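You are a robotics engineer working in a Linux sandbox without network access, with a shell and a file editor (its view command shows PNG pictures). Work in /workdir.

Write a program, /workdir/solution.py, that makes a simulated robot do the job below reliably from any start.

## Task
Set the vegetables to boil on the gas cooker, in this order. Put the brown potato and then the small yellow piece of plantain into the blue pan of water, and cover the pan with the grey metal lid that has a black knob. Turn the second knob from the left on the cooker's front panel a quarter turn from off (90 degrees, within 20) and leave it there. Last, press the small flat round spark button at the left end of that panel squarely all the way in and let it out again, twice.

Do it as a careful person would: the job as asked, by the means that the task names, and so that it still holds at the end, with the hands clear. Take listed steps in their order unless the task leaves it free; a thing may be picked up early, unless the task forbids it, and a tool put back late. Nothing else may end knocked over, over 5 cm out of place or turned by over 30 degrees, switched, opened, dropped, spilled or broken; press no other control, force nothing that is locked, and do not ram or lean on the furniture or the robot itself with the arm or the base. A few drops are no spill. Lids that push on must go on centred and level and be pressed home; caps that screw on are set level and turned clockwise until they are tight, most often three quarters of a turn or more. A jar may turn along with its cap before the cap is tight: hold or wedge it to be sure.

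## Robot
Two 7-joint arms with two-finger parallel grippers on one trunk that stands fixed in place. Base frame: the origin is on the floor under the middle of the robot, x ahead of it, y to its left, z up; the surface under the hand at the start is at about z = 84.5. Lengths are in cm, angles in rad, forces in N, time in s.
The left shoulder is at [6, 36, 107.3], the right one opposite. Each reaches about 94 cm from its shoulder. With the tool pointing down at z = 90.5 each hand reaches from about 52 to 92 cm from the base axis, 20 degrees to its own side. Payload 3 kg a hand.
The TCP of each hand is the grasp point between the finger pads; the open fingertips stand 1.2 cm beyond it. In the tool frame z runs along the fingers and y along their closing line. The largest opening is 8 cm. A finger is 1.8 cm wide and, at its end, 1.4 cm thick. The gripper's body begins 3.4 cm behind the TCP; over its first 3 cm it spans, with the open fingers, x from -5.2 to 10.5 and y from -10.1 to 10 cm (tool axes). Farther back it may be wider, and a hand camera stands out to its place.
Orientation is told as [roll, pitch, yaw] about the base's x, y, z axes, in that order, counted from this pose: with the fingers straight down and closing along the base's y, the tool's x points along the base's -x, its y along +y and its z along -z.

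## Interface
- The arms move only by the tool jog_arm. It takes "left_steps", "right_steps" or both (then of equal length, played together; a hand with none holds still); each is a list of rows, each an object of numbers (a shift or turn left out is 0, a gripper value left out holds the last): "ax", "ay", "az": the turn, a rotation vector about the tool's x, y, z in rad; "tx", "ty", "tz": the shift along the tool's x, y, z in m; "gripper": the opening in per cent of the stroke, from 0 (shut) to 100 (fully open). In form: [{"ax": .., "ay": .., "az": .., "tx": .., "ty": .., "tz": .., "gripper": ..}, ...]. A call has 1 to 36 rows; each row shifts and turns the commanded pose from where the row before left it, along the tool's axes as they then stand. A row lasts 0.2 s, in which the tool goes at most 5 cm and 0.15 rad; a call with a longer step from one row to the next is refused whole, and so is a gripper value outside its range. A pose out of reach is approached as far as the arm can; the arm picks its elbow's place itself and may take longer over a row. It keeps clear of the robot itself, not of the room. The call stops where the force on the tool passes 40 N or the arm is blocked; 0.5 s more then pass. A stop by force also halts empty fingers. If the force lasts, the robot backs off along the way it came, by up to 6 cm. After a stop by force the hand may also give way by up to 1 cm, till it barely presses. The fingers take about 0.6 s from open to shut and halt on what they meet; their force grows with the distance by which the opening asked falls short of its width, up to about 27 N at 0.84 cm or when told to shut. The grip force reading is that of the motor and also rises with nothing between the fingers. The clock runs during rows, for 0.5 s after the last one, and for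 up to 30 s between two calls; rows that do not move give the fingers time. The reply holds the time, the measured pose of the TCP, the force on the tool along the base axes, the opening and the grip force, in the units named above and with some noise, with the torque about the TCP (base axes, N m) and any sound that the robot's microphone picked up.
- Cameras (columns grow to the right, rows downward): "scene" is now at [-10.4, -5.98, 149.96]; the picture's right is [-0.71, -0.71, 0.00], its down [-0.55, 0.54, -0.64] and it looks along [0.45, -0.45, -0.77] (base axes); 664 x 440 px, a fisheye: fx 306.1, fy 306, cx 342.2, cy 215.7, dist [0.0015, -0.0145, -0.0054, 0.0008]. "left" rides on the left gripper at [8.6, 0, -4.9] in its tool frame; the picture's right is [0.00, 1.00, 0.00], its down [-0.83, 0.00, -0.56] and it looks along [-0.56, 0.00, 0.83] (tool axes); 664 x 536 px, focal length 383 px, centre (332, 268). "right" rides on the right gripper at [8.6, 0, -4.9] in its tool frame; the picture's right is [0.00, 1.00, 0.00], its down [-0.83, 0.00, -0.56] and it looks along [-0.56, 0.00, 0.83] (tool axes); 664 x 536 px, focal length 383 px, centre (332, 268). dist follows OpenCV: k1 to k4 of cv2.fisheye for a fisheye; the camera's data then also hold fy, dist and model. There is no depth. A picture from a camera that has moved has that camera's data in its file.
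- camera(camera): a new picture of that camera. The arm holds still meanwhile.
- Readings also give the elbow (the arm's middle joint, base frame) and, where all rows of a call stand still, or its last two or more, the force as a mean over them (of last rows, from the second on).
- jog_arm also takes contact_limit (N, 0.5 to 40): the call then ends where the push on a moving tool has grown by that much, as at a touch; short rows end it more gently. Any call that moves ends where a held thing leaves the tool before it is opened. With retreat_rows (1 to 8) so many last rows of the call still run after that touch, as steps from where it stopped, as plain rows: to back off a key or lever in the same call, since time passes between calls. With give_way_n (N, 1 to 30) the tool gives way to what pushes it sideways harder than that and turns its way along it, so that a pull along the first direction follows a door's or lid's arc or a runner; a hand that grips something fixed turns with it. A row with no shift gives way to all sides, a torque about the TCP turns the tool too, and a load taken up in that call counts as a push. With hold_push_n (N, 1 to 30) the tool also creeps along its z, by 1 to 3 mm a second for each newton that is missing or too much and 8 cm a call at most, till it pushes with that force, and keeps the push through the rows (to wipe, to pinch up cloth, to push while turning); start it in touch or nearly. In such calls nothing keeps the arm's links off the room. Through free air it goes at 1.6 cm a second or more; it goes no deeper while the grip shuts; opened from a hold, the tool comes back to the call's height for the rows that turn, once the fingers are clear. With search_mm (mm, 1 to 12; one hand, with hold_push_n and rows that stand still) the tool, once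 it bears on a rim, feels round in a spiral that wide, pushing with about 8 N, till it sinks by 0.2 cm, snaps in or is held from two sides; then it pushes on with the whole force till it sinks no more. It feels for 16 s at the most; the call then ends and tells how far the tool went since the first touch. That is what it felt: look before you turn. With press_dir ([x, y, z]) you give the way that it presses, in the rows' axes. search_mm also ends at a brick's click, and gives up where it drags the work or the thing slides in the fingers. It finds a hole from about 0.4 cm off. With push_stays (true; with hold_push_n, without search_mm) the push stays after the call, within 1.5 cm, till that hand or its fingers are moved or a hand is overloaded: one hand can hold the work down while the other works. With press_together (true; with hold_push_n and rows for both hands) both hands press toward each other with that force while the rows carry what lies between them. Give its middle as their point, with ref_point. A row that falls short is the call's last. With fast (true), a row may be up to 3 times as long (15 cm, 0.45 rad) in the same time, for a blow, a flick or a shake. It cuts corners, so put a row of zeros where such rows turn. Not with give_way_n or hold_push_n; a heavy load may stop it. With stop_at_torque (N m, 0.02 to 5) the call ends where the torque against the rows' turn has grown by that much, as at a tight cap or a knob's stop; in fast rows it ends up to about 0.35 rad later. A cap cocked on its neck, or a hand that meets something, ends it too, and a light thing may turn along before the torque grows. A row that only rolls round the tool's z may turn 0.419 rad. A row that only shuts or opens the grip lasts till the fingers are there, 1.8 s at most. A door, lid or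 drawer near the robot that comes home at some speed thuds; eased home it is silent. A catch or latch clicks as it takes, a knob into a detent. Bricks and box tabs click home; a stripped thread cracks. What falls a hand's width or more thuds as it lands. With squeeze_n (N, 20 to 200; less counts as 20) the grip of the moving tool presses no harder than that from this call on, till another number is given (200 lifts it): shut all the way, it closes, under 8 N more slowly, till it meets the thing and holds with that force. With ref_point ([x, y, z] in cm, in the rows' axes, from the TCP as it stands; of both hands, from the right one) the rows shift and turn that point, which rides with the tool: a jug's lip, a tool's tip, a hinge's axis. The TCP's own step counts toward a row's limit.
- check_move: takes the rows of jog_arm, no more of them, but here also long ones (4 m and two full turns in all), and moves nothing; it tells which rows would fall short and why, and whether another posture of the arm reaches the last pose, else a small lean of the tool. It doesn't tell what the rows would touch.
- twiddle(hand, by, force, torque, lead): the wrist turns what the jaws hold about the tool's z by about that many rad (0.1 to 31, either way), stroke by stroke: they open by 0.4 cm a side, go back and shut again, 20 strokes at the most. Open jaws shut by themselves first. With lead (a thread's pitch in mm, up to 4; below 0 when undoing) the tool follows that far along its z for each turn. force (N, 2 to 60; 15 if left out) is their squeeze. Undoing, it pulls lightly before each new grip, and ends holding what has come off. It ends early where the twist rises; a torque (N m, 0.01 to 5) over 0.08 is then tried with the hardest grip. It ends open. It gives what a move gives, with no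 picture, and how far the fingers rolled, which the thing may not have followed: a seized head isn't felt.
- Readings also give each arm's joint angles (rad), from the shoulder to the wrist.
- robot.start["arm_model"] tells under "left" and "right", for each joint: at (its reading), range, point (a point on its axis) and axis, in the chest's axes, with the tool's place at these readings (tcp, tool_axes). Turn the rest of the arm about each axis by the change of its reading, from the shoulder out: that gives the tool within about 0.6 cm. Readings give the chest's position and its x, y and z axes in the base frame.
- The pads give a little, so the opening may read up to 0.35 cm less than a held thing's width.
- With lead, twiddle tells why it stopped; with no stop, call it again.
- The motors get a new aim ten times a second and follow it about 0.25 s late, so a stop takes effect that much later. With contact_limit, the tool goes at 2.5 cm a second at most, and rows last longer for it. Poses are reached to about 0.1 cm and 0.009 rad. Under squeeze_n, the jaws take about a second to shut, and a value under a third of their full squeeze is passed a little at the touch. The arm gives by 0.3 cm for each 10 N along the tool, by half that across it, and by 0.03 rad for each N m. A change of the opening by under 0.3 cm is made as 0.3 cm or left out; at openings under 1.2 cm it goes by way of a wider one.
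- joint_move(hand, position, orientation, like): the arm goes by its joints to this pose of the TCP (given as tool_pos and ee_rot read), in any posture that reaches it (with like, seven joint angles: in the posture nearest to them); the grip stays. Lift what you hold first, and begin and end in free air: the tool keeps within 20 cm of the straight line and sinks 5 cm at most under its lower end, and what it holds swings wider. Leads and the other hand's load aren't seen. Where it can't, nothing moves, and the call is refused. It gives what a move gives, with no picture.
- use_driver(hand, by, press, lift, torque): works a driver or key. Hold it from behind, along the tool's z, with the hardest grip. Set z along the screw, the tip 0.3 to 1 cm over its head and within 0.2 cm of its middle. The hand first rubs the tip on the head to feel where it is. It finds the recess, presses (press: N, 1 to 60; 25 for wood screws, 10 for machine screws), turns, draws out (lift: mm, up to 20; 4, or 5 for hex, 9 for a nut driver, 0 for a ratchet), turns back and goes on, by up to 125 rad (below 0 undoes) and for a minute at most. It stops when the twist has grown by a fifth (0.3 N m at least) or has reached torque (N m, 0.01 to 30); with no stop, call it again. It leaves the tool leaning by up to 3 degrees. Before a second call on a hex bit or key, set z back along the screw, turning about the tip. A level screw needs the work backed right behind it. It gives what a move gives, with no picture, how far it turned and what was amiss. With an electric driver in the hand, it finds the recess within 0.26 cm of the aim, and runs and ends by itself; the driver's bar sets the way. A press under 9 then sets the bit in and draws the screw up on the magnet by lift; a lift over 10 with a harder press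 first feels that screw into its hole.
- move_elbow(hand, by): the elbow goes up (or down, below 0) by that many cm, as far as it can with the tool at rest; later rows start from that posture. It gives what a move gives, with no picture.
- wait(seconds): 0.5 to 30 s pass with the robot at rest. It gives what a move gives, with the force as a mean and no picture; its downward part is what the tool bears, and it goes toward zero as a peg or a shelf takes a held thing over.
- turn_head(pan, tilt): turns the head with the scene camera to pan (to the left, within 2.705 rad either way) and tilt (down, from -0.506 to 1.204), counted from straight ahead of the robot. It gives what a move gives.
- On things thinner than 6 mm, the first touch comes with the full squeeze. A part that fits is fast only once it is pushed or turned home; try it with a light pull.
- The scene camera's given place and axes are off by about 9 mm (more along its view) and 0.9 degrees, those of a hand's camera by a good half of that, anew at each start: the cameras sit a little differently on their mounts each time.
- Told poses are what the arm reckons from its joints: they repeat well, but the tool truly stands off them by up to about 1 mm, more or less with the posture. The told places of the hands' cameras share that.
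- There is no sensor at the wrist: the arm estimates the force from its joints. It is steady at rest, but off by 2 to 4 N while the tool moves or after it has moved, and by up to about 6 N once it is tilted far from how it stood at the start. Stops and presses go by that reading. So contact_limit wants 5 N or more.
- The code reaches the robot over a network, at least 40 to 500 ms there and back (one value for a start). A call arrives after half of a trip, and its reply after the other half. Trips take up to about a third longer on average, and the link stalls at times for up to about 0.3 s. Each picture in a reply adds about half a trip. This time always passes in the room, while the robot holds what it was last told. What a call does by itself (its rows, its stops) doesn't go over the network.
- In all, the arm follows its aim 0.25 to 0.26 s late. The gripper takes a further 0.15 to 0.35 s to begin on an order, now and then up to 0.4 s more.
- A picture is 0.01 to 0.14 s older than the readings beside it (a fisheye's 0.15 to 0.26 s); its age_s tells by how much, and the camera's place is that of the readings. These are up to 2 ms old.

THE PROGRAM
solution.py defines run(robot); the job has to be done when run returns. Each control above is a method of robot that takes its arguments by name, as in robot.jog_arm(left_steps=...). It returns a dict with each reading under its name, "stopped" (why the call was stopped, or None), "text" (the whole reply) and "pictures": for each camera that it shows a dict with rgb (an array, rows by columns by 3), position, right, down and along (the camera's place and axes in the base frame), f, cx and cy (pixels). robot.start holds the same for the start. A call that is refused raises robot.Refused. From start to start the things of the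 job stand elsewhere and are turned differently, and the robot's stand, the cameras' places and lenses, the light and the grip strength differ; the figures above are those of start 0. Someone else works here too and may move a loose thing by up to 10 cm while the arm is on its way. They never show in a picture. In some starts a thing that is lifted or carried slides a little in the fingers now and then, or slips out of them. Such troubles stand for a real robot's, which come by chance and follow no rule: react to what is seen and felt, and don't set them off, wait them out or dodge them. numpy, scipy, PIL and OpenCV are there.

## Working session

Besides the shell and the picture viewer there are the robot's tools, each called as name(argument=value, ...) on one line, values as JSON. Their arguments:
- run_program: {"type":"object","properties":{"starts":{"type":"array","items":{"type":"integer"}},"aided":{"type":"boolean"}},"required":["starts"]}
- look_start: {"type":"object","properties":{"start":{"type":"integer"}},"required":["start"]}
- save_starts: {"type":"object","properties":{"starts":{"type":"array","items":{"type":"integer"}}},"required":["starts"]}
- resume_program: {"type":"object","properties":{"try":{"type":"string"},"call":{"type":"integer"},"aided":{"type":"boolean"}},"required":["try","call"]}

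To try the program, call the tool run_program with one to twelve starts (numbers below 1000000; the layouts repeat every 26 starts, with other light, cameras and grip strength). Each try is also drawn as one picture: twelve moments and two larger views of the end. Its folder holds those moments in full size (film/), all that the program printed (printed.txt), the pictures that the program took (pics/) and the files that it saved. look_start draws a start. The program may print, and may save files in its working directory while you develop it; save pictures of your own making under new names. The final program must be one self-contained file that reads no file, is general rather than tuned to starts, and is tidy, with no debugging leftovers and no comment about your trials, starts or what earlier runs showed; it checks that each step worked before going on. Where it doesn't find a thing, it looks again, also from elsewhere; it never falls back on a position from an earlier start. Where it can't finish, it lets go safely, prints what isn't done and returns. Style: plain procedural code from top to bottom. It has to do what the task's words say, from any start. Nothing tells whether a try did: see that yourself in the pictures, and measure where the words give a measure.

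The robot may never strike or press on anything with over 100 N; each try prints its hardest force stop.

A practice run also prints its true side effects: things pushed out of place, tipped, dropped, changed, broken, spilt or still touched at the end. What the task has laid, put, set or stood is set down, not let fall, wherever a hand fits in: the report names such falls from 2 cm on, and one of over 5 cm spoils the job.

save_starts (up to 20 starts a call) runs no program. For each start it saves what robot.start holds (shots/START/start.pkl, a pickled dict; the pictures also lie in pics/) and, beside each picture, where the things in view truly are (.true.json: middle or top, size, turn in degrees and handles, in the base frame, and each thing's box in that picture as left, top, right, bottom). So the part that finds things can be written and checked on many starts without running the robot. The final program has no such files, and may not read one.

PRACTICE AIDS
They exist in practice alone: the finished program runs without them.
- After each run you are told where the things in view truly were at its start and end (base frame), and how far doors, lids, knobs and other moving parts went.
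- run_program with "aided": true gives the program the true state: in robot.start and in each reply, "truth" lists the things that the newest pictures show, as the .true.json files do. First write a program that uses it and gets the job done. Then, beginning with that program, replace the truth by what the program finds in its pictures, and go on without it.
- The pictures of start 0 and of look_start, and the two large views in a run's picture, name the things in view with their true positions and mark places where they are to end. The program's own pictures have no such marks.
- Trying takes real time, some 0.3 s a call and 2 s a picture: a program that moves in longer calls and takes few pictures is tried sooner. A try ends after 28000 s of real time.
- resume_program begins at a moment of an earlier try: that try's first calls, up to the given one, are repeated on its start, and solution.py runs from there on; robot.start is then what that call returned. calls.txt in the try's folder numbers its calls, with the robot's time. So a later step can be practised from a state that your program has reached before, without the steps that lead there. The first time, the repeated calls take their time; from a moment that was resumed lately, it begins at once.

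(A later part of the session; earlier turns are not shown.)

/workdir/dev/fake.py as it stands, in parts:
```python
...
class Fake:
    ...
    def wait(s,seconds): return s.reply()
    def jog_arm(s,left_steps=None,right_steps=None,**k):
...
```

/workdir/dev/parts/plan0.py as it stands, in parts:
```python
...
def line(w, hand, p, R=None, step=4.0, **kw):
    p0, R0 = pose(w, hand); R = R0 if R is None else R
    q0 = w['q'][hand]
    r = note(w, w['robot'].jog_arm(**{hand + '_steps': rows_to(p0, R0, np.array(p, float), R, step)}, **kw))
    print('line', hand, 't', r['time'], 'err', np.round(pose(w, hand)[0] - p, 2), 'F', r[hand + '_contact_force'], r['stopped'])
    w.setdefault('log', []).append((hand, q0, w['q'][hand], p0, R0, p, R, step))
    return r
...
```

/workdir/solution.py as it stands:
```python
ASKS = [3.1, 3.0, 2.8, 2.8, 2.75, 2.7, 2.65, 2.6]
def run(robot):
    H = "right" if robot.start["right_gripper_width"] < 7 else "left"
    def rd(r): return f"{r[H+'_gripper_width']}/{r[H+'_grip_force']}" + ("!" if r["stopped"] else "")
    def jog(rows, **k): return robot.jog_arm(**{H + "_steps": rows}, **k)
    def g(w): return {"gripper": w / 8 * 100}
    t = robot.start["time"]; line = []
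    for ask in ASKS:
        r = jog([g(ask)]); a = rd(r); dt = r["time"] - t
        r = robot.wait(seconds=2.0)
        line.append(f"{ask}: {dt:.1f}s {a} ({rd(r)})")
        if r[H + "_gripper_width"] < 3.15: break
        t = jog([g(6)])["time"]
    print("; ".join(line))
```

resume_program(try="028_start0", call=61)

```text
start 0: the program ran to its end; ended at 132 s after 24 calls; force stops 0; side effects: none; picture: runs/036_start0/film.png
truly, at the start (base frame, cm): potato middle [84.1, -40.8, 91.2], turned 142.0 degrees; milk pan middle [44.3, -57.6, 91.9], turned -135.0 degrees; fried plantain piece middle [63.0, -17.7, 89.9], turned -49.0 degrees; pot lid middle [37.8, -74.6, 89.9], turned -135.0 degrees; front left ring knob middle [31.7, -44.0, 79.8], turned to 0.0 degrees (shut 0.0, open 150.0); spark button middle [43.1, -33.7, 79.6], slid to -0.0 (shut 0.0, open 0.3)
truly, at the end (base frame, cm): potato middle [48.2, -52.9, 90.5], turned 79.0 degrees; milk pan middle [44.2, -57.6, 91.9], turned -135.0 degrees; fried plantain piece middle [63.1, -17.8, 89.9], turned -49.0 degrees; front left ring knob middle [31.7, -44.0, 79.8], turned to 0.0 degrees (shut 0.0, open 150.0); back left ring knob middle [37.3, -38.3, 79.8], turned to 0.0 degrees (shut 0.0, open 150.0); pan support middle [57.4, -60.7, 86.1], turned -135.0 degrees
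truly, parts that move: front left ring knob turns from 0 (shut) to 150 (open) degrees: 0 at the start, 0 to 0 on the way, 0 at the end; spark button slides from 0 (shut) to 3 (open) mm: -0 at the start, -0 to -0 on the way, -0 at the end; back left ring knob turns from 0 (shut) to 150 (open) degrees: 0 at the start, 0 to 0 on the way, 0 at the end
3.1: 1.4s 3.39/8.4 (3.39/8.6); 3.0: 1.2s 3.36/9.8 (3.36/10.0); 2.8: 1.2s 3.33/14.6 (3.33/14.5); 2.8: 1.8s 3.29/15.4 (3.29/15.8); 2.75: 1.9s 3.29/15.7 (3.29/15.0); 2.7: 2.0s 3.25/15.7 (3.25/16.1); 2.65: 1.9s 3.25/16.2 (3.25/15.9); 2.6: 1.8s 3.18/17.0 (3.18/15.9)
```

```bash
cd /workdir; sed -i '1s/.*/ASKS = [3.0] * 10/' solution.py; sed -i 's/< 3.15: break/< 3.05: break/; s/seconds=2.0/seconds=0.8/' solution.py
```

```text
(no output)
```

resume_program(try="029_start16", call=88)

```text
start 16: the program ran to its end; ended at 170 s after 30 calls; force stops 0; side effects: plantain piece broken; picture: runs/037_start16/film.png
truly, at the start (base frame, cm): potato middle [95.9, 27.9, 91.2], turned -65.0 degrees; milk pan middle [82.0, -14.4, 91.9], turned -90.0 degrees; fried plantain piece middle [74.7, 24.4, 89.9], turned 6.0 degrees; pot lid middle [89.5, -31.0, 89.9], turned -90.0 degrees; front left ring knob middle [63.5, -13.7, 79.8], turned to 0.0 degrees (shut 0.0, open 150.0); spark button middle [64.3, 1.6, 79.6], slid to -0.0 (shut 0.0, open 0.3); back right ring knob middle [63.5, -29.7, 79.8], turned to 0.0 degrees (shut 0.0, open 150.0); front right ring knob middle [63.5, -21.7, 79.8], turned to 0.0 degrees (shut 0.0, open 150.0); oven knob middle [63.5, -38.2, 79.8], turned to 0.0 degrees (shut 0.0, open 190.0)
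truly, at the end (base frame, cm): milk pan middle [81.6, -14.1, 91.9], turned -91.0 degrees; fried plantain piece middle [74.7, 24.4, 89.9], turned 6.0 degrees; pot lid middle [89.5, -31.0, 89.9], turned -90.0 degrees; back left ring knob middle [63.5, -5.7, 79.8], turned to 0.0 degrees (shut 0.0, open 150.0); pan support middle [93.5, -7.4, 86.1], turned -90.0 degrees; dish soap tub middle [116.2, 25.5, 91.8], turned -128.0 degrees; dish sponge middle [116.2, 25.5, 93.8]
truly, parts that move: front left ring knob turns from 0 (shut) to 150 (open) degrees: 0 at the start, 0 to 0 on the way, 0 at the end; spark button slides from 0 (shut) to 3 (open) mm: -0 at the start, -0 to -0 on the way, -0 at the end; back right ring knob turns from 0 (shut) to 150 (open) degrees: 0 at the start, 0 to 0 on the way, 0 at the end; front right ring knob turns from 0 (shut) to 150 (open) degrees: 0 at the start, 0 to 0 on the way, 0 at the end; oven knob turns from 0 (shut) to 190 (open) degrees: 0 at the start, 0 to 0 on the way, 0 at the end; back left ring knob turns from 0 (shut) to 150 (open) degrees: 0 at the start, 0 to 0 on the way, 0 at the end
3.0: 1.9s 3.16/6.4 (3.16/6.8); 3.0: 1.2s 3.16/7.5 (3.16/6.6); 3.0: 1.9s 3.16/7.3 (3.16/7.4); 3.0: 1.7s 3.16/7.0 (3.16/7.3); 3.0: 1.2s 3.16/7.0 (3.16/7.0); 3.0: 1.7s 3.16/7.2 (3.16/7.0); 3.0: 1.3s 3.16/6.8 (3.16/6.9); 3.0: 1.3s 3.16/7.3 (3.16/6.7); 3.0: 1.7s 3.16/7.6 (3.16/6.9); 3.0: 1.1s 3.16/6.8 (3.16/6.7)
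```

```bash
cd /workdir; sed -i '1s/.*/ASKS = [3.5, 3.4, 3.3, 3.45, 3.35] * 8/' solution.py; sed -i 's/< 3.05: break/< 3.2 or r["stopped"]: break/; s/line.append(f"{ask}: {dt:.1f}s {a} ({rd(r)})")/line.append(f"{ask}: {a}")/' solution.py
```

```text
(no output)
```

resume_program(try="028_start0", call=61)

```text
start 0: the program ran to its end; ended at 127 s after 29 calls; force stops 0; side effects: plantain piece is still touched; picture: runs/038_start0/film.png
truly, at the start (base frame, cm): potato middle [84.1, -40.8, 91.2], turned 142.0 degrees; milk pan middle [44.3, -57.6, 91.9], turned -135.0 degrees; fried plantain piece middle [63.0, -17.7, 89.9], turned -49.0 degrees; pot lid middle [37.8, -74.6, 89.9], turned -135.0 degrees; front left ring knob middle [31.7, -44.0, 79.8], turned to 0.0 degrees (shut 0.0, open 150.0); spark button middle [43.1, -33.7, 79.6], slid to -0.0 (shut 0.0, open 0.3)
truly, at the end (base frame, cm): potato middle [48.2, -52.9, 90.5], turned 79.0 degrees; milk pan middle [44.2, -57.6, 91.9], turned -135.0 degrees; fried plantain piece middle [63.1, -17.8, 89.9], turned -49.0 degrees; front left ring knob middle [31.7, -44.0, 79.8], turned to 0.0 degrees (shut 0.0, open 150.0); back left ring knob middle [37.3, -38.3, 79.8], turned to 0.0 degrees (shut 0.0, open 150.0); pan support middle [57.4, -60.7, 86.1], turned -135.0 degrees
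truly, parts that move: front left ring knob turns from 0 (shut) to 150 (open) degrees: 0 at the start, 0 to 0 on the way, 0 at the end; spark button slides from 0 (shut) to 3 (open) mm: -0 at the start, -0 to -0 on the way, -0 at the end; back left ring knob turns from 0 (shut) to 150 (open) degrees: 0 at the start, 0 to 0 on the way, 0 at the end
3.5: 3.57/2.6; 3.4: 3.53/3.2; 3.3: 3.5/4.6; 3.45: 3.22/19.8!; 3.35: 3.43/2.4; 3.5: 3.39/3.2; 3.4: 3.46/2.5; 3.3: 3.39/3.9; 3.45: 3.5/0.7; 3.35: 3.08/19.7!
```

```bash
cat > /workdir/solution.py <<'E'
import numpy as np
SPOTS = [(0, 0.6), (0.3, 0.6), (-0.3, 0.6), (0, 1.0), (0.3, 1.0), (-0.3, 1.0), (0, 1.3), (0, 0.3), (0.3, 0.3), (0.6, 0.6), (-0.5, 0.8), (-0.5, 0.4), (-0.7, 0.8), (-0.7, 0.4)]
def run(robot):
    H = "right"
    def rd(r): return f"{r[H+'_gripper_width']}/{r[H+'_grip_force']}" + ("!" if r["stopped"] else "")
    def jog(rows, **k): return robot.jog_arm(**{H + "_steps": rows}, **k)
    def g(w): return {"gripper": w / 8 * 100}
    now = np.array([-0.9, 0.42]); jog([{"ty": 0.0013}])
    for spot in SPOTS:
        d = (now - spot) / 100; now = np.array(spot)
        r = jog([{"tx": d[0] / 3, "tz": d[1] / 3}] * 3, contact_limit=7); line = [str(r["stopped"])[:30]]
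        for k in range(2):
            r = jog([g(3.05)]); line.append(rd(r)); jog([g(6)])
        print(spot, *line)
        if r["stopped"] or r[H + "_gripper_width"] < 3.12: break
E
```

```text
(no output)
```

resume_program(try="029_start16", call=88)

```text
start 16: the program ran to its end; ended at 226 s after 71 calls; force stops 0; side effects: plantain piece broken; picture: runs/039_start16/film.png
truly, at the start (base frame, cm): potato middle [95.9, 27.9, 91.2], turned -65.0 degrees; milk pan middle [82.0, -14.4, 91.9], turned -90.0 degrees; fried plantain piece middle [74.7, 24.4, 89.9], turned 6.0 degrees; pot lid middle [89.5, -31.0, 89.9], turned -90.0 degrees; front left ring knob middle [63.5, -13.7, 79.8], turned to 0.0 degrees (shut 0.0, open 150.0); spark button middle [64.3, 1.6, 79.6], slid to -0.0 (shut 0.0, open 0.3); back right ring knob middle [63.5, -29.7, 79.8], turned to 0.0 degrees (shut 0.0, open 150.0); front right ring knob middle [63.5, -21.7, 79.8], turned to 0.0 degrees (shut 0.0, open 150.0); oven knob middle [63.5, -38.2, 79.8], turned to 0.0 degrees (shut 0.0, open 190.0)
truly, at the end (base frame, cm): milk pan middle [81.6, -14.1, 91.9], turned -91.0 degrees; fried plantain piece middle [74.8, 24.4, 89.9], turned 6.0 degrees; pot lid middle [89.5, -31.0, 89.9], turned -90.0 degrees; back left ring knob middle [63.5, -5.7, 79.8], turned to 0.0 degrees (shut 0.0, open 150.0); pan support middle [93.5, -7.4, 86.1], turned -90.0 degrees; dish soap tub middle [116.2, 25.5, 91.8], turned -128.0 degrees; dish sponge middle [116.2, 25.5, 93.8]
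truly, parts that move: front left ring knob turns from 0 (shut) to 150 (open) degrees: 0 at the start, 0 to 0 on the way, 0 at the end; spark button slides from 0 (shut) to 3 (open) mm: -0 at the start, -0 to -0 on the way, -0 at the end; back right ring knob turns from 0 (shut) to 150 (open) degrees: 0 at the start, 0 to 0 on the way, 0 at the end; front right ring knob turns from 0 (shut) to 150 (open) degrees: 0 at the start, 0 to 0 on the way, 0 at the end; oven knob turns from 0 (shut) to 190 (open) degrees: 0 at the start, 0 to 0 on the way, 0 at the end; back left ring knob turns from 0 (shut) to 150 (open) degrees: 0 at the start, 0 to 0 on the way, 0 at the end
(0, 0.6) None 3.25/11.6 3.19/7.6
(0.3, 0.6) None 3.18/8.1 3.21/6.8
(-0.3, 0.6) None 3.22/6.4 3.23/9.2
(0, 1.0) None 3.16/6.9 3.19/8.1
(0.3, 1.0) None 3.19/5.1 3.14/8.6
(-0.3, 1.0) None 3.12/8.9 3.18/6.3
(0, 1.3) None 3.21/6.0 3.19/6.7
(0, 0.3) None 3.21/4.6 3.21/5.4
(0.3, 0.3) None 3.18/5.9 3.19/6.1
(0.6, 0.6) stopped in row 3 (right hand): 3.21/7.5 3.21/9.2
(-0.5, 0.8) None 3.16/8.2 3.21/6.3
(-0.5, 0.4) None 3.16/7.1 3.19/6.4
(-0.7, 0.8) None 3.19/6.1 3.16/8.0
(-0.7, 0.4) None 3.19/5.6 3.19/6.1
```

```bash
cat > /workdir/solution.py <<'E'
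def run(robot):
    H = "right"
    def rd(r): return f"{r[H+'_gripper_width']}/{r[H+'_grip_force']}" + ("!" if r["stopped"] else "")
    def jog(rows, **k): return robot.jog_arm(**{H + "_steps": rows}, **k)
    def g(w): return {"gripper": w / 8 * 100}
    jog([{"tx": -0.0026, "ty": 0.0014}])
    r = jog([{"ay": 0.1}] * 8, ref_point=[0, 0, 1.08]); print(r["stopped"], r[H + "_tool_pos"], r[H + "_ee_rot"])
    r = jog([{"tz": 0.002}] * 2); print(r["stopped"], r[H + "_tool_pos"], r[H + "_contact_force"])
    for ask in (3.2, 3.2, 3.05, 3.05, 3.05, 3.05, 3.2):
        r = jog([g(ask)]); print(ask, rd(r), r[H + "_contact_force"]); jog([g(6)])
E
```

```text
(no output)
```

resume_program(try="028_start0", call=61)

```text
start 0: the program ran to its end; ended at 112 s after 17 calls; force stops 0; side effects: none; picture: runs/040_start0/film.png
truly, at the start (base frame, cm): potato middle [84.1, -40.8, 91.2], turned 142.0 degrees; milk pan middle [44.3, -57.6, 91.9], turned -135.0 degrees; fried plantain piece middle [63.0, -17.7, 89.9], turned -49.0 degrees; pot lid middle [37.8, -74.6, 89.9], turned -135.0 degrees; front left ring knob middle [31.7, -44.0, 79.8], turned to 0.0 degrees (shut 0.0, open 150.0); spark button middle [43.1, -33.7, 79.6], slid to -0.0 (shut 0.0, open 0.3)
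truly, at the end (base frame, cm): milk pan middle [44.2, -57.6, 91.9], turned -135.0 degrees; fried plantain piece middle [62.9, -17.7, 89.9], turned -49.0 degrees; pot lid middle [37.8, -74.6, 89.9], turned -135.0 degrees; front left ring knob middle [31.7, -44.0, 79.8], turned to 0.0 degrees (shut 0.0, open 150.0); spark button middle [43.1, -33.7, 79.6], slid to -0.0 (shut 0.0, open 0.3); back left ring knob middle [37.3, -38.3, 79.8], turned to 0.0 degrees (shut 0.0, open 150.0); pan support middle [57.4, -60.7, 86.1], turned -135.0 degrees
truly, parts that move: front left ring knob turns from 0 (shut) to 150 (open) degrees: 0 at the start, 0 to 0 on the way, 0 at the end; spark button slides from 0 (shut) to 3 (open) mm: -0 at the start, -0 to -0 on the way, -0 at the end; back left ring knob turns from 0 (shut) to 150 (open) degrees: 0 at the start, 0 to 0 on the way, 0 at the end
None [63.19, -16.88, 90.62] [0.003, 0.798, 1.352]
None [63.1, -17.19, 90.32] [1.0, -1.6, -3.1]
3.2 3.43/6.3 [1.0, -1.5, -2.9]
3.2 3.43/7.3 [0.9, -1.7, -3.0]
3.05 3.39/10.2 [0.5, -1.4, -2.8]
3.05 3.39/9.9 [0.6, -1.8, -2.7]
3.05 3.39/10.1 [0.7, -1.4, -3.0]
3.05 3.39/9.7 [0.7, -1.5, -2.8]
3.2 3.43/6.8 [0.9, -1.7, -2.9]
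```

```bash
cd /workdir/runs; for d in 02[2-9]_start*; do [ -f $d/log.txt ] && echo $d $(grep "take>set_fingers" $d/log.txt | grep -o " w [0-9. ]*" | awk '$3>5{printf "%s/%s ", $2,$3}') "|" $(grep "close_gently \[" $d/log.txt | grep -o " w [0-9. ]*" | awk '$3>2{printf "%s/%s ", $2,$3}') "|" $(grep "lower_into_pan>jog" $d/log.txt | tail -1| grep -o " w [0-9. ]*"); done
```

```text
022_start0 5.49/27.1 3.25/26.6 | 3.43/6.4 | w 3.43 6.5
022_start1 5.51/31.9 3.27/31.7 | 3.4/6.8 | w 3.4 6.5
022_start11 5.52/43.0 3.24/43.0 | 3.38/8.1 | w 3.38 8.6
022_start19 5.5/39.2 3.23/39.3 | 3.39/8.5 | w 3.39 8.7
022_start36 5.51/35.0 3.26/35.1 | 3.33/8.9 | w 3.33 8.8
022_start4 5.41/38.7 3.26/39.1 | 3.39/7.3 | w 3.39 6.8
027_start0 5.84/26.7 3.25/26.3 | 3.43/7.1 | w 3.43 6.7
027_start2 6.09/28.3 3.26/28.3 | 3.4/8.1 | w 3.4 6.9
028_start0 5.71/27.1 3.25/26.7 | 3.43/6.6 | w 3.43 6.8
028_start19 5.73/39.1 3.2/39.0 | 3.42/7.7 | w 3.42 8.1
028_start2 6.09/28.3 3.23/27.9 | 3.4/6.4 | w 3.4 6.0
028_start27 5.7/25.9 3.25/25.9 | 3.41/7.2 | w 3.41 7.3
029_start11 5.62/42.4 3.24/43.0 | 3.38/8.2 | w 3.38 7.9
029_start12 5.65/33.9 3.25/34.0 | 3.39/6.5 | w 3.39 6.5
029_start13 5.51/27.2 | 3.42/7.6 | w 3.42 7.1
029_start16 5.52/26.7 5.59/26.6 3.25/26.7 | 3.18/2.3 | w 3.18 2.6
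029_start26 5.73/27.1 3.25/26.6 | 3.42/6.1 | w 3.42 6.0
029_start36 5.77/34.8 3.26/34.9 | 3.37/9.5 | w 3.37 9.4
029_start4 4.51/36.6 3.23/39.5 | 3.39/7.3 | w 3.39 7.4
029_start9 5.74/28.2 3.25/27.7 | 3.39/7.2 | w 3.39 6.6
```

```bash
cat > /workdir/solution.py <<'E'
import numpy as np
SPOTS = [(0, 1.0), (0, 0.6), (0.3, 1.0), (-0.3, 1.0), (0, 1.3), (0.3, 0.6), (-0.3, 0.6), (0, 0.3), (0.5, 1.0), (-0.5, 1.0), (-0.5, 0.5), (-0.7, 0.9), (-0.7, 0.4)]
def run(robot):
    H = "right"
    def rd(r): return f"{r[H+'_gripper_width']}/{r[H+'_grip_force']}" + ("!" if r["stopped"] else "")
    def jog(rows, **k): return robot.jog_arm(**{H + "_steps": rows}, **k)
    def g(w): return {"gripper": w / 8 * 100}
    now = np.array([-0.9, 0.42]); jog([{"ty": 0.0013}])
    for spot in SPOTS:
        d = (now - spot) / 100; now = np.array(spot)
        r = jog([{"tx": d[0] / 3, "tz": d[1] / 3}] * 3, contact_limit=7); line = [str(r["stopped"])[:30]]; bad = False
        for k in range(3):
            r = jog([g(3.2)]); line.append(rd(r)); jog([g(6)]); bad |= bool(r["stopped"]) or r[H + "_gripper_width"] < 3.24
        print(spot, *line)
        if bad: break
E
```

```text
(no output)
```

resume_program(try="029_start16", call=88)

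```text
start 16: the program ran to its end; ended at 139 s after 8 calls; force stops 0; side effects: plantain piece broken; picture: runs/041_start16/film.png
truly, at the start (base frame, cm): potato middle [95.9, 27.9, 91.2], turned -65.0 degrees; milk pan middle [82.0, -14.4, 91.9], turned -90.0 degrees; fried plantain piece middle [74.7, 24.4, 89.9], turned 6.0 degrees; pot lid middle [89.5, -31.0, 89.9], turned -90.0 degrees; front left ring knob middle [63.5, -13.7, 79.8], turned to 0.0 degrees (shut 0.0, open 150.0); spark button middle [64.3, 1.6, 79.6], slid to -0.0 (shut 0.0, open 0.3); back right ring knob middle [63.5, -29.7, 79.8], turned to 0.0 degrees (shut 0.0, open 150.0); front right ring knob middle [63.5, -21.7, 79.8], turned to 0.0 degrees (shut 0.0, open 150.0); oven knob middle [63.5, -38.2, 79.8], turned to 0.0 degrees (shut 0.0, open 190.0)
truly, at the end (base frame, cm): milk pan middle [81.6, -14.1, 91.9], turned -91.0 degrees; fried plantain piece middle [74.8, 24.3, 89.9], turned 6.0 degrees; pot lid middle [89.5, -31.0, 89.9], turned -90.0 degrees; back left ring knob middle [63.5, -5.7, 79.8], turned to 0.0 degrees (shut 0.0, open 150.0); pan support middle [93.5, -7.4, 86.1], turned -90.0 degrees; dish soap tub middle [116.2, 25.5, 91.8], turned -128.0 degrees; dish sponge middle [116.2, 25.5, 93.8]
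truly, parts that move: front left ring knob turns from 0 (shut) to 150 (open) degrees: 0 at the start, 0 to 0 on the way, 0 at the end; spark button slides from 0 (shut) to 3 (open) mm: -0 at the start, -0 to -0 on the way, -0 at the end; back right ring knob turns from 0 (shut) to 150 (open) degrees: 0 at the start, 0 to 0 on the way, 0 at the end; front right ring knob turns from 0 (shut) to 150 (open) degrees: 0 at the start, 0 to 0 on the way, 0 at the end; oven knob turns from 0 (shut) to 190 (open) degrees: 0 at the start, 0 to 0 on the way, 0 at the end; back left ring knob turns from 0 (shut) to 150 (open) degrees: 0 at the start, 0 to 0 on the way, 0 at the end
(0, 1.0) None 2.86/15.7! 3.23/0.0 3.23/0.0
```

```bash
cat > /workdir/solution.py <<'E'
def run(robot):
    H = "right"
    def rd(r): return f"{r[H+'_gripper_width']}/{r[H+'_grip_force']}" + ("!" if r["stopped"] else "")
    def jog(rows, **k): return robot.jog_arm(**{H + "_steps": rows}, **k)
    def g(w): return {"gripper": w / 8 * 100}
    for ask in (3.2, 3.1, 3.25, 3.3):
        for back in (6.0, 5.0, 4.2, 3.9):
            line = []
            for k in range(4):
                t = jog([g(back)])["time"]
                r = jog([g(ask)]); line.append(f"{r['time']-t:.1f}s {rd(r)}")
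                if r["stopped"]: print(*line); print(r["text"][-400:]); return
            print(back, ask, *line)
E
```

```text
(no output)
```

resume_program(try="028_start0", call=61)

```text
start 0: the program ran to its end; ended at 239 s after 128 calls; force stops 0; side effects: plantain piece is still touched; picture: runs/042_start0/film.png
truly, at the start (base frame, cm): potato middle [84.1, -40.8, 91.2], turned 142.0 degrees; milk pan middle [44.3, -57.6, 91.9], turned -135.0 degrees; fried plantain piece middle [63.0, -17.7, 89.9], turned -49.0 degrees; pot lid middle [37.8, -74.6, 89.9], turned -135.0 degrees; front left ring knob middle [31.7, -44.0, 79.8], turned to 0.0 degrees (shut 0.0, open 150.0); spark button middle [43.1, -33.7, 79.6], slid to -0.0 (shut 0.0, open 0.3)
truly, at the end (base frame, cm): potato middle [48.2, -52.9, 90.5], turned 79.0 degrees; milk pan middle [44.2, -57.6, 91.9], turned -135.0 degrees; fried plantain piece middle [63.0, -17.8, 89.9], turned -48.0 degrees; front left ring knob middle [31.7, -44.0, 79.8], turned to 0.0 degrees (shut 0.0, open 150.0); back left ring knob middle [37.3, -38.3, 79.8], turned to 0.0 degrees (shut 0.0, open 150.0); pan support middle [57.4, -60.7, 86.1], turned -135.0 degrees
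truly, parts that move: front left ring knob turns from 0 (shut) to 150 (open) degrees: 0 at the start, 0 to 0 on the way, 0 at the end; spark button slides from 0 (shut) to 3 (open) mm: -0 at the start, -0 to -0 on the way, -0 at the end; back left ring knob turns from 0 (shut) to 150 (open) degrees: 0 at the start, 0 to 0 on the way, 0 at the end
6.0 3.2 1.4s 3.43/6.8 1.8s 3.43/6.9 1.2s 3.43/5.6 1.2s 3.43/6.9
5.0 3.2 1.2s 3.43/7.0 1.4s 3.43/6.2 1.2s 3.43/6.1 1.2s 3.43/6.9
4.2 3.2 1.2s 3.43/6.9 1.4s 3.43/7.0 1.0s 3.43/7.6 1.2s 3.43/6.3
3.9 3.2 1.0s 3.43/7.7 1.2s 3.43/6.9 1.2s 3.43/7.2 1.2s 3.43/6.3
6.0 3.1 1.2s 3.39/9.3 1.4s 3.39/8.6 1.2s 3.39/7.8 1.2s 3.39/8.7
5.0 3.1 1.2s 3.39/8.3 1.2s 3.39/7.6 1.2s 3.39/8.0 1.2s 3.39/8.2
4.2 3.1 1.1s 3.39/8.0 1.2s 3.39/8.1 1.2s 3.39/8.1 1.2s 3.39/8.3
3.9 3.1 1.2s 3.39/8.4 1.2s 3.39/7.7 1.2s 3.39/7.6 1.0s 3.39/8.2
6.0 3.25 1.2s 3.43/6.3 1.2s 3.46/6.1 1.1s 3.46/5.3 1.3s 3.46/6.3
5.0 3.25 1.2s 3.46/5.6 1.2s 3.46/5.7 1.2s 3.46/5.8 1.0s 3.46/5.7
4.2 3.25 1.2s 3.46/5.1 1.0s 3.46/5.0 1.2s 3.46/5.2 1.2s 3.46/5.1
3.9 3.25 1.2s 3.46/5.4 1.1s 3.46/5.2 1.2s 3.46/5.6 1.2s 3.46/6.2
6.0 3.3 1.2s 3.46/5.5 1.2s 3.46/6.1 1.2s 3.46/5.9 1.2s 3.46/5.4
5.0 3.3 1.2s 3.46/5.8 1.2s 3.46/5.3 1.0s 3.46/5.5 1.2s 3.46/5.4
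4.2 3.3 1.2s 3.46/5.1 1.2s 3.46/5.1 1.0s 3.46/5.6 1.0s 3.46/5.9
3.9 3.3 1.0s 3.46/5.4 1.0s 3.46/5.5 1.2s 3.46/5.2 1.1s 3.46/5.7
```

```bash
cat > /workdir/solution.py <<'E'
def run(robot):
    H = "right"
    def rd(r): return f"{r[H+'_gripper_width']}/{r[H+'_grip_force']}" + ("!" if r["stopped"] else "")
    def jog(rows, **k): return robot.jog_arm(**{H + "_steps": rows}, **k)
    def g(w): return {"gripper": w / 8 * 100}
    jog([{"tx": -0.0045, "tz": -0.002, "ty": 0.0006}] * 2)
    for ask in (3.3, 3.25, 3.2):
        for back in (3.9, 4.2, 5.0, 6.0):
            line = []
            for k in range(4):
                t = jog([g(back)])["time"]
                r = jog([g(ask)]); line.append(f"{r['time']-t:.1f}s {rd(r)}")
                if r["stopped"]: print(back, ask, *line); print(r["text"][-400:]); return
            print(back, ask, *line)
E
```

```text
(no output)
```

resume_program(try="029_start16", call=88)

```text
start 16: the program ran to its end; ended at 268 s after 97 calls; force stops 0; side effects: plantain piece is still touched; picture: runs/043_start16/film.png
truly, at the start (base frame, cm): potato middle [95.9, 27.9, 91.2], turned -65.0 degrees; milk pan middle [82.0, -14.4, 91.9], turned -90.0 degrees; fried plantain piece middle [74.7, 24.4, 89.9], turned 6.0 degrees; pot lid middle [89.5, -31.0, 89.9], turned -90.0 degrees; front left ring knob middle [63.5, -13.7, 79.8], turned to 0.0 degrees (shut 0.0, open 150.0); spark button middle [64.3, 1.6, 79.6], slid to -0.0 (shut 0.0, open 0.3); back right ring knob middle [63.5, -29.7, 79.8], turned to 0.0 degrees (shut 0.0, open 150.0); front right ring knob middle [63.5, -21.7, 79.8], turned to 0.0 degrees (shut 0.0, open 150.0); oven knob middle [63.5, -38.2, 79.8], turned to 0.0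 degrees (shut 0.0, open 190.0)
truly, at the end (base frame, cm): milk pan middle [81.6, -14.1, 91.9], turned -91.0 degrees; fried plantain piece middle [74.8, 24.3, 89.9], turned 6.0 degrees; pot lid middle [89.5, -31.0, 89.9], turned -90.0 degrees; back left ring knob middle [63.5, -5.7, 79.8], turned to 0.0 degrees (shut 0.0, open 150.0); pan support middle [93.5, -7.4, 86.1], turned -90.0 degrees; dish soap tub middle [116.2, 25.5, 91.8], turned -128.0 degrees; dish sponge middle [116.2, 25.5, 93.8]
truly, parts that move: front left ring knob turns from 0 (shut) to 150 (open) degrees: 0 at the start, 0 to 0 on the way, 0 at the end; spark button slides from 0 (shut) to 3 (open) mm: -0 at the start, -0 to -0 on the way, -0 at the end; back right ring knob turns from 0 (shut) to 150 (open) degrees: 0 at the start, 0 to 0 on the way, 0 at the end; front right ring knob turns from 0 (shut) to 150 (open) degrees: 0 at the start, 0 to 0 on the way, 0 at the end; oven knob turns from 0 (shut) to 190 (open) degrees: 0 at the start, 0 to 0 on the way, 0 at the end; back left ring knob turns from 0 (shut) to 150 (open) degrees: 0 at the start, 0 to 0 on the way, 0 at the end
3.9 3.3 1.0s 3.37/7.9 1.8s 3.43/5.7 1.9s 3.4/6.7 1.9s 3.44/4.8
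4.2 3.3 0.9s 3.44/5.2 1.7s 3.43/5.7 1.7s 3.42/6.0 1.9s 3.44/5.0
5.0 3.3 2.0s 3.44/4.4 1.1s 3.44/5.2 1.8s 3.44/8.2 2.1s 3.44/4.9
6.0 3.3 1.7s 3.43/5.3 1.9s 3.42/5.7 1.8s 3.42/5.6 1.9s 3.43/5.0
3.9 3.25 1.8s 3.39/6.7 1.0s 3.35/8.0 1.9s 3.39/5.5 1.8s 3.39/5.9
4.2 3.25 1.7s 3.39/5.9 2.1s 3.37/6.3 1.9s 3.37/6.4 1.9s 3.36/6.8
5.0 3.25 2.0s 3.37/6.5 1.7s 3.39/6.0 1.7s 3.36/7.0 1.8s 3.37/5.9
6.0 3.25 1.8s 3.39/6.1 2.0s 3.4/7.7 2.0s 3.42/4.7 2.0s 3.37/6.5
3.9 3.2 1.1s 3.35/8.2 1.3s 3.35/8.8 1.9s 3.36/6.0 0.9s 3.36/7.1
4.2 3.2 1.2s 3.35/7.0 1.8s 3.35/6.1 1.1s 3.35/6.8 2.0s 3.35/6.5
5.0 3.2 1.0s 3.3/9.1 1.9s 3.35/6.8 1.1s 3.35/6.3 2.0s 3.35/6.9
6.0 3.2 2.0s 3.35/6.3 1.8s 3.35/6.4 1.3s 3.35/6.7 2.0s 3.35/6.5
```

```bash
cat > /workdir/solution.py <<'E'
def run(robot):
    H = "right"
    def rd(r): return f"{r[H+'_gripper_width']}/{r[H+'_grip_force']}" + ("!" if r["stopped"] else "")
    def jog(rows, **k): return robot.jog_arm(**{H + "_steps": rows}, **k)
    def g(w): return {"gripper": w / 8 * 100}
    line = []
    for back, ask in [(4.0, 3.2)] * 4 + [(6.0, 3.2)] * 4:
        t = jog([g(back)])["time"]
        r = jog([g(ask)]); line.append(f"{r['time']-t:.1f}s {rd(r)}")
        if r["stopped"]: break
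    print(*line); print(r["text"][-300:])
E
```

```text
(no output)
```

resume_program(try="029_start16", call=88)

```text
start 16: the program ran to its end; ended at 153 s after 16 calls; force stops 0; side effects: plantain piece is still touched; picture: runs/044_start16/film.png
truly, at the start (base frame, cm): potato middle [95.9, 27.9, 91.2], turned -65.0 degrees; milk pan middle [82.0, -14.4, 91.9], turned -90.0 degrees; fried plantain piece middle [74.7, 24.4, 89.9], turned 6.0 degrees; pot lid middle [89.5, -31.0, 89.9], turned -90.0 degrees; front left ring knob middle [63.5, -13.7, 79.8], turned to 0.0 degrees (shut 0.0, open 150.0); spark button middle [64.3, 1.6, 79.6], slid to -0.0 (shut 0.0, open 0.3); back right ring knob middle [63.5, -29.7, 79.8], turned to 0.0 degrees (shut 0.0, open 150.0); front right ring knob middle [63.5, -21.7, 79.8], turned to 0.0 degrees (shut 0.0, open 150.0); oven knob middle [63.5, -38.2, 79.8], turned to 0.0 degrees (shut 0.0, open 190.0)
truly, at the end (base frame, cm): milk pan middle [81.6, -14.1, 91.9], turned -91.0 degrees; fried plantain piece middle [74.7, 24.4, 89.9], turned 6.0 degrees; pot lid middle [89.5, -31.0, 89.9], turned -90.0 degrees; back left ring knob middle [63.5, -5.7, 79.8], turned to 0.0 degrees (shut 0.0, open 150.0); pan support middle [93.5, -7.4, 86.1], turned -90.0 degrees; dish soap tub middle [116.2, 25.5, 91.8], turned -128.0 degrees; dish sponge middle [116.2, 25.5, 93.8]
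truly, parts that move: front left ring knob turns from 0 (shut) to 150 (open) degrees: 0 at the start, 0 to 0 on the way, 0 at the end; spark button slides from 0 (shut) to 3 (open) mm: -0 at the start, -0 to -0 on the way, -0 at the end; back right ring knob turns from 0 (shut) to 150 (open) degrees: 0 at the start, 0 to 0 on the way, 0 at the end; front right ring knob turns from 0 (shut) to 150 (open) degrees: 0 at the start, 0 to 0 on the way, 0 at the end; oven knob turns from 0 (shut) to 190 (open) degrees: 0 at the start, 0 to 0 on the way, 0 at the end; back left ring knob turns from 0 (shut) to 150 (open) degrees: 0 at the start, 0 to 0 on the way, 0 at the end
1.6s 3.32/6.3 1.7s 3.32/6.2 2.2s 3.32/6.0 1.1s 3.28/10.5 1.2s 3.3/6.3 1.9s 3.32/5.7 2.1s 3.32/6.4 1.3s 3.3/6.5
ht_joint angles: [0.728, 1.295, -0.012, 0.721, 0.026, 0.33, -3.161]
right_elbow: [30.43, -14.3, 107.99]
right joints allow a turn about the tool's z of: [5.585, -0.524]
chest position: [0.01, -0.0, 107.29]
chest axes: [[1.0, 0.0, 0.0], [0.0, 1.0, 0.0], [0.0, 0.0, 1.0]]
head pan, tilt: [-0.141, 0.81]
```

```bash
cat > /workdir/solution.py <<'E'
def run(robot):
    H = "right"
    def rd(r): return f"{r[H+'_gripper_width']}/{r[H+'_grip_force']}" + ("!" if r["stopped"] else "")
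    def jog(rows, **k): return robot.jog_arm(**{H + "_steps": rows}, **k)
    def g(w): return {"gripper": w / 8 * 100}
    jog([{"tx": -0.0045, "tz": -0.003, "ty": 0.0006}] * 2)
    for back in (4.0, 6.0):
        line = []
        for k, dy in enumerate([0, 0.1, -0.1, 0.2, -0.2, 0.3, -0.3, 0.5, -0.5, 0.15, -0.15, 0.8, -0.8]):
            jog([g(6.0)]); t = jog([{"ty": dy / 100}])["time"]
            if back < 6: t = jog([g(back)])["time"]
            r = jog([g(3.25)]); line.append(f"{dy}: {r['time']-t:.1f}s {rd(r)};")
            if r["stopped"]: print(back, *line); return
        print(back, *line)
E
```

```text
(no output)
```

resume_program(try="029_start16", call=88)

```text
start 16: the program ran to its end; ended at 155 s after 21 calls; force stops 0; side effects: plantain piece broken; plantain piece is still touched; picture: runs/045_start16/film.png
truly, at the start (base frame, cm): potato middle [95.9, 27.9, 91.2], turned -65.0 degrees; milk pan middle [82.0, -14.4, 91.9], turned -90.0 degrees; fried plantain piece middle [74.7, 24.4, 89.9], turned 6.0 degrees; pot lid middle [89.5, -31.0, 89.9], turned -90.0 degrees; front left ring knob middle [63.5, -13.7, 79.8], turned to 0.0 degrees (shut 0.0, open 150.0); spark button middle [64.3, 1.6, 79.6], slid to -0.0 (shut 0.0, open 0.3); back right ring knob middle [63.5, -29.7, 79.8], turned to 0.0 degrees (shut 0.0, open 150.0); front right ring knob middle [63.5, -21.7, 79.8], turned to 0.0 degrees (shut 0.0, open 150.0); oven knob middle [63.5, -38.2, 79.8], turned to 0.0 degrees (shut 0.0, open 190.0)
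truly, at the end (base frame, cm): milk pan middle [81.6, -14.1, 91.9], turned -91.0 degrees; fried plantain piece middle [74.7, 24.3, 89.9], turned 6.0 degrees; pot lid middle [89.5, -31.0, 89.9], turned -90.0 degrees; back left ring knob middle [63.5, -5.7, 79.8], turned to 0.0 degrees (shut 0.0, open 150.0); pan support middle [93.5, -7.4, 86.1], turned -90.0 degrees; dish soap tub middle [116.2, 25.5, 91.8], turned -128.0 degrees; dish sponge middle [116.2, 25.5, 93.8]
truly, parts that move: front left ring knob turns from 0 (shut) to 150 (open) degrees: 0 at the start, 0 to 0 on the way, 0 at the end; spark button slides from 0 (shut) to 3 (open) mm: -0 at the start, -0 to -0 on the way, -0 at the end; back right ring knob turns from 0 (shut) to 150 (open) degrees: 0 at the start, 0 to 0 on the way, 0 at the end; front right ring knob turns from 0 (shut) to 150 (open) degrees: 0 at the start, 0 to 0 on the way, 0 at the end; oven knob turns from 0 (shut) to 190 (open) degrees: 0 at the start, 0 to 0 on the way, 0 at the end; back left ring knob turns from 0 (shut) to 150 (open) degrees: 0 at the start, 0 to 0 on the way, 0 at the end
4.0 0: 1.2s 3.37/8.3; 0.1: 1.9s 3.39/6.4; -0.1: 1.9s 3.37/6.8; 0.2: 1.7s 3.39/5.2; -0.2: 2.3s 3.26/0.8!;
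```

```bash
cd /workdir/runs; grep "move_lid>take>jog" 028_start0/log.txt | cut -c1-100 | head -3; cat > /workdir/solution.py <<'E'
def run(robot):
    H = "right" if robot.start["right_gripper_width"] < 7 else "left"
    def rd(r): return f"{r[H+'_gripper_width']}/{r[H+'_grip_force']}" + ("!" if r["stopped"] else "")
    def jog(rows, **k): return robot.jog_arm(**{H + "_steps": rows}, **k)
    def g(w): return {"gripper": w / 8 * 100}
    t = robot.start["time"]
    for ask in (3.45, 3.4, 3.35, 3.3, 3.25, 3.2, 3.15, 3.1, 3.0, 2.9, 2.8, 2.7, 2.6, 2.4):
        line = []
        for i in range(3):
            r = jog([g(ask)]); a = rd(r); dt = r["time"] - t
            r = robot.wait(seconds=0.8)
            line.append(f"{dt:.1f}s {a} ({r[H+'_grip_force']})")
            t = jog([g(5.5)])["time"]
        print(ask, "; ".join(line))
E
```

```text
94 t131 jog_a r move_lid>take>jog [26.0, -17.2, 96.8] w 5.49 0.1 F [-0.6, -1.6, -2.6] 
96 t134 jog_a r move_lid>take>jog [26.0, -17.1, 91.9] w 5.49 0.0 F [0.7, -1.8, 0.7] 
98 t137 jog_a r move_lid>take>jog [26.0, -17.2, 92.7] w 3.25 27.1 F [0.1, 0.4, -0.9] 
```

resume_program(try="028_start0", call=96)

```text
start 0: the program ran to its end; ended at 307 s after 126 calls; force stops 0; side effects: none; picture: runs/046_start0/film.png
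truly, at the start (base frame, cm): potato middle [84.1, -40.8, 91.2], turned 142.0 degrees; milk pan middle [44.3, -57.6, 91.9], turned -135.0 degrees; fried plantain piece middle [63.0, -17.7, 89.9], turned -49.0 degrees; pot lid middle [37.8, -74.6, 89.9], turned -135.0 degrees; front left ring knob middle [31.7, -44.0, 79.8], turned to 0.0 degrees (shut 0.0, open 150.0); spark button middle [43.1, -33.7, 79.6], slid to -0.0 (shut 0.0, open 0.3)
truly, at the end (base frame, cm): potato middle [47.1, -53.4, 90.5], turned 82.0 degrees; milk pan middle [44.2, -57.6, 91.9], turned -135.0 degrees; pot lid middle [37.9, -74.6, 89.9], turned -135.0 degrees; front left ring knob middle [31.7, -44.0, 79.8], turned to 0.0 degrees (shut 0.0, open 150.0); pan support middle [40.7, -77.4, 86.1], turned -135.0 degrees; burner cap middle [32.5, -69.3, 86.3], turned -135.0 degrees; burner cap middle [48.8, -85.6, 86.3], turned -135.0 degrees; pan support middle [57.4, -60.7, 86.1], turned -135.0 degrees; burner cap middle [65.5, -68.9, 86.3], turned -135.0 degrees; front right ring knob middle [26.0, -49.6, 79.8], turned to 0.0 degrees (shut 0.0, open 150.0); back left ring knob middle [37.3, -38.3, 79.8], turned to 0.0 degrees (shut 0.0, open 150.0)
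truly, parts that move: front left ring knob turns from 0 (shut) to 150 (open) degrees: 0 at the start, 0 to 0 on the way, 0 at the end; spark button slides from 0 (shut) to 3 (open) mm: -0 at the start, -0 to -0 on the way, -0 at the end; back left ring knob turns from 0 (shut) to 150 (open) degrees: 0 at the start, 0 to 0 on the way, 0 at the end; oven door turns from 0 (shut) to 88 (open) degrees: -0 at the start, -0 to -0 on the way, -0 at the end; front right ring knob turns from 0 (shut) to 150 (open) degrees: 0 at the start, 0 to 0 on the way, 0 at the end
3.45 1.0s 3.39/0.1 (0.1); 1.0s 3.39/0.0 (0.0); 1.2s 3.39/0.1 (0.2)
3.4 1.2s 3.39/0.0 (0.1); 1.0s 3.39/0.0 (0.0); 1.2s 3.39/0.0 (0.0)
3.35 1.2s 3.39/0.1 (0.1); 1.2s 3.39/0.0 (0.0); 1.0s 3.39/0.0 (0.1)
3.3 1.4s 3.29/11.4 (11.5); 1.4s 3.29/11.6 (11.9); 1.4s 3.29/12.1 (11.8)
3.25 1.4s 3.25/26.3! (26.0); 1.5s 3.25/26.1! (26.0); 1.5s 3.25/26.1! (26.4)
3.2 2.0s 3.25/15.8 (15.5); 2.0s 3.25/16.2 (15.6); 1.9s 3.25/16.2 (16.1)
3.15 1.8s 3.25/16.2 (16.3); 1.9s 3.25/16.0 (16.2); 1.9s 3.25/16.2 (15.8)
3.1 1.9s 3.25/16.0 (15.8); 1.9s 3.25/16.4 (16.0); 1.8s 3.25/16.0 (16.3)
3.0 1.9s 3.25/16.2 (15.7); 1.9s 3.25/16.2 (16.6); 2.0s 3.25/16.6 (15.7)
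2.9 1.4s 3.25/18.1 (18.4); 1.2s 3.25/18.4 (18.6); 1.7s 3.25/16.4 (15.9)
2.8 1.8s 3.25/15.7 (16.3); 1.7s 3.25/15.1 (15.9); 1.7s 3.25/16.0 (15.8)
2.7 2.0s 3.25/15.8 (15.8); 1.7s 3.25/15.8 (16.5); 1.7s 3.25/16.5 (16.4)
2.6 1.4s 3.25/21.9 (21.9); 1.4s 3.25/21.3 (21.2); 1.2s 3.25/22.1 (21.3)
2.4 1.2s 3.25/24.0 (24.2); 1.2s 3.25/24.9 (24.4); 1.4s 3.25/25.0 (24.4)
```

```bash
cat > /workdir/solution.py <<'E'
PRE = 0.13
def run(robot):
    H = "right"
    def rd(r): return f"{r[H+'_gripper_width']}/{r[H+'_grip_force']}" + ("!" if r["stopped"] else "")
    def jog(rows, **k): return robot.jog_arm(**{H + "_steps": rows}, **k)
    def g(w): return {"gripper": w / 8 * 100}
    jog([{"tx": -0.0045, "tz": -0.003, "ty": 0.0006}] * 2)
    w0, line = 3.7, []
    for k in range(48):
        dy = (0.15, 0.3, 0.2)[k // 2 % 3] * (-1) ** k
        jog([g(6.0)]); t = jog([{"ty": dy / 100}])["time"]
        if PRE: t = jog([g(w0 + PRE)])["time"]
        r = jog([g(w0 - 0.5)]); line.append(f"{r['time']-t:.1f} {rd(r)};")
        if r["stopped"] or r[H + "_grip_force"] > 12 or r[H + "_grip_force"] < 2: w0 -= 0.45; line.append("KICK")
        if w0 < 2.3: break
    print(*line)
E
```

```text
(no output)
```

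resume_program(try="029_start16", call=88)

```text
start 16: the program ran to its end; ended at 346 s after 181 calls; force stops 0; side effects: plantain piece broken; plantain piece is still touched; picture: runs/047_start16/film.png
truly, at the start (base frame, cm): potato middle [95.9, 27.9, 91.2], turned -65.0 degrees; milk pan middle [82.0, -14.4, 91.9], turned -90.0 degrees; fried plantain piece middle [74.7, 24.4, 89.9], turned 6.0 degrees; pot lid middle [89.5, -31.0, 89.9], turned -90.0 degrees; front left ring knob middle [63.5, -13.7, 79.8], turned to 0.0 degrees (shut 0.0, open 150.0); spark button middle [64.3, 1.6, 79.6], slid to -0.0 (shut 0.0, open 0.3); back right ring knob middle [63.5, -29.7, 79.8], turned to 0.0 degrees (shut 0.0, open 150.0); front right ring knob middle [63.5, -21.7, 79.8], turned to 0.0 degrees (shut 0.0, open 150.0); oven knob middle [63.5, -38.2, 79.8], turned to 0.0 degrees (shut 0.0, open 190.0)
truly, at the end (base frame, cm): milk pan middle [81.6, -14.1, 91.9], turned -91.0 degrees; fried plantain piece middle [75.0, 24.2, 89.9], turned 13.0 degrees; pot lid middle [89.5, -31.0, 89.9], turned -90.0 degrees; back left ring knob middle [63.5, -5.7, 79.8], turned to 0.0 degrees (shut 0.0, open 150.0); pan support middle [93.5, -7.4, 86.1], turned -90.0 degrees; dish soap tub middle [116.2, 25.5, 91.8], turned -128.0 degrees; dish sponge middle [116.2, 25.5, 93.8]
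truly, parts that move: front left ring knob turns from 0 (shut) to 150 (open) degrees: 0 at the start, 0 to 0 on the way, 0 at the end; spark button slides from 0 (shut) to 3 (open) mm: -0 at the start, -0 to -0 on the way, -0 at the end; back right ring knob turns from 0 (shut) to 150 (open) degrees: 0 at the start, 0 to 0 on the way, 0 at the end; front right ring knob turns from 0 (shut) to 150 (open) degrees: 0 at the start, 0 to 0 on the way, 0 at the end; oven knob turns from 0 (shut) to 190 (open) degrees: 0 at the start, 0 to 0 on the way, 0 at the end; back left ring knob turns from 0 (shut) to 150 (open) degrees: 0 at the start, 0 to 0 on the way, 0 at the end
2.1 3.29/3.4!; KICK 1.5 2.95/9.0; 1.7 2.95/8.8; 1.8 2.95/8.9; 1.9 2.95/9.1; 1.9 2.94/10.1; 1.9 2.95/8.9; 1.8 2.95/9.3; 1.7 2.93/9.8; 1.8 2.95/8.7; 1.8 2.95/9.2; 1.8 2.93/10.6; 1.7 2.95/8.2; 1.7 2.93/10.7; 1.7 2.94/9.4; 1.6 2.93/9.8; 1.9 2.94/7.8; 1.9 2.95/7.5; 1.9 2.94/8.9; 1.0 2.9/11.3; 1.1 2.93/9.1; 2.0 2.93/9.1; 1.9 2.93/8.9; 1.5 2.93/8.0; 1.7 2.94/8.4; 1.8 2.95/8.7; 1.9 2.93/9.1; 2.0 2.93/9.2; 1.7 2.93/9.6; 1.2 2.94/8.7; 1.6 2.93/9.0; 1.7 2.94/8.0; 1.8 2.93/8.7; 1.2 2.9/11.5; 2.0 2.93/9.2; 1.6 2.93/8.8; 1.9 2.93/8.7; 1.9 2.93/8.8; 1.9 2.93/9.0; 1.5 2.93/9.7; 1.2 2.94/8.9; 1.7 2.94/8.6; 1.1 2.88/12.2; KICK 1.6 2.63/14.6; KICK 1.6 2.21/20.6; KICK
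```

```bash
cat > /workdir/solution.py <<'E'
import time
def run(robot):
    H = "right"
    def rd(r): return f"{r[H+'_gripper_width']}/{r[H+'_grip_force']}" + ("!" if r["stopped"] else "")
    def jog(rows, **k): return robot.jog_arm(**{H + "_steps": rows}, **k)
    def g(w): return {"gripper": w / 8 * 100}
    jog([{"tx": -0.0045, "tz": -0.004, "ty": 0.0006}] * 2)
    for back in (8.0, 6.0, 4.0):
        line = []
        for k in range(6):
            t = jog([g(back)])["time"]
            r = jog([dict(g(3.2), tz=0.002)]); a = f"{r['time']-t:.1f} {rd(r)}"
            time.sleep(1.0)
            r = robot.wait(seconds=0.5); b = rd(r)
            r = robot.wait(seconds=1.0)
            line.append(f"{a} {b} {rd(r)};")
            jog([g(6.0)]); jog([{"tz": -0.002}])
        print(back, *line)
E
```

```text
(no output)
```

resume_program(try="029_start16", call=88)

```text
start 16: the program ran to its end; ended at 272 s after 109 calls; force stops 0; side effects: plantain piece broken; picture: runs/048_start16/film.png
truly, at the start (base frame, cm): potato middle [95.9, 27.9, 91.2], turned -65.0 degrees; milk pan middle [82.0, -14.4, 91.9], turned -90.0 degrees; fried plantain piece middle [74.7, 24.4, 89.9], turned 6.0 degrees; pot lid middle [89.5, -31.0, 89.9], turned -90.0 degrees; front left ring knob middle [63.5, -13.7, 79.8], turned to 0.0 degrees (shut 0.0, open 150.0); spark button middle [64.3, 1.6, 79.6], slid to -0.0 (shut 0.0, open 0.3); back right ring knob middle [63.5, -29.7, 79.8], turned to 0.0 degrees (shut 0.0, open 150.0); front right ring knob middle [63.5, -21.7, 79.8], turned to 0.0 degrees (shut 0.0, open 150.0); oven knob middle [63.5, -38.2, 79.8], turned to 0.0 degrees (shut 0.0, open 190.0)
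truly, at the end (base frame, cm): milk pan middle [81.6, -14.1, 91.9], turned -91.0 degrees; fried plantain piece middle [75.0, 24.5, 89.9], turned 6.0 degrees; pot lid middle [89.5, -31.0, 89.9], turned -90.0 degrees; back left ring knob middle [63.5, -5.7, 79.8], turned to 0.0 degrees (shut 0.0, open 150.0); pan support middle [93.5, -7.4, 86.1], turned -90.0 degrees; dish soap tub middle [116.2, 25.5, 91.8], turned -128.0 degrees; dish sponge middle [116.2, 25.5, 93.8]
truly, parts that move: front left ring knob turns from 0 (shut) to 150 (open) degrees: 0 at the start, 0 to 0 on the way, 0 at the end; spark button slides from 0 (shut) to 3 (open) mm: -0 at the start, -0 to -0 on the way, -0 at the end; back right ring knob turns from 0 (shut) to 150 (open) degrees: 0 at the start, 0 to 0 on the way, 0 at the end; front right ring knob turns from 0 (shut) to 150 (open) degrees: 0 at the start, 0 to 0 on the way, 0 at the end; oven knob turns from 0 (shut) to 190 (open) degrees: 0 at the start, 0 to 0 on the way, 0 at the end; back left ring knob turns from 0 (shut) to 150 (open) degrees: 0 at the start, 0 to 0 on the way, 0 at the end
8.0 1.3 3.25/10.5 3.22/0.5 3.22/0.4; 1.5 3.21/0.7 3.21/0.8 3.21/0.5; 1.2 3.21/0.1 3.21/0.3 3.21/0.4; 1.3 3.21/0.5 3.21/0.5 3.21/0.0; 1.4 3.21/0.9 3.21/0.3 3.21/1.1; 1.2 3.21/0.4 3.21/0.6 3.21/0.3;
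6.0 1.3 3.22/0.4 3.22/0.1 3.22/0.3; 1.3 3.23/0.4 3.23/0.8 3.23/0.6; 1.2 3.23/0.3 3.23/0.4 3.23/0.8; 1.3 3.25/0.1 3.25/0.3 3.25/0.2; 1.3 3.25/0.3 3.25/0.1 3.25/0.3; 1.3 3.25/0.2 3.25/0.1 3.25/0.0;
4.0 1.2 3.25/0.1 3.25/0.1 3.25/0.0; 1.3 3.19/0.5 3.19/1.2 3.19/0.9; 1.3 3.21/0.2 3.21/0.3 3.21/0.9; 1.2 3.22/0.6 3.22/0.8 3.22/0.5; 1.3 3.23/0.3 3.23/0.4 3.23/0.7; 1.3 3.23/0.0 3.23/0.8 3.23/0.5;
```

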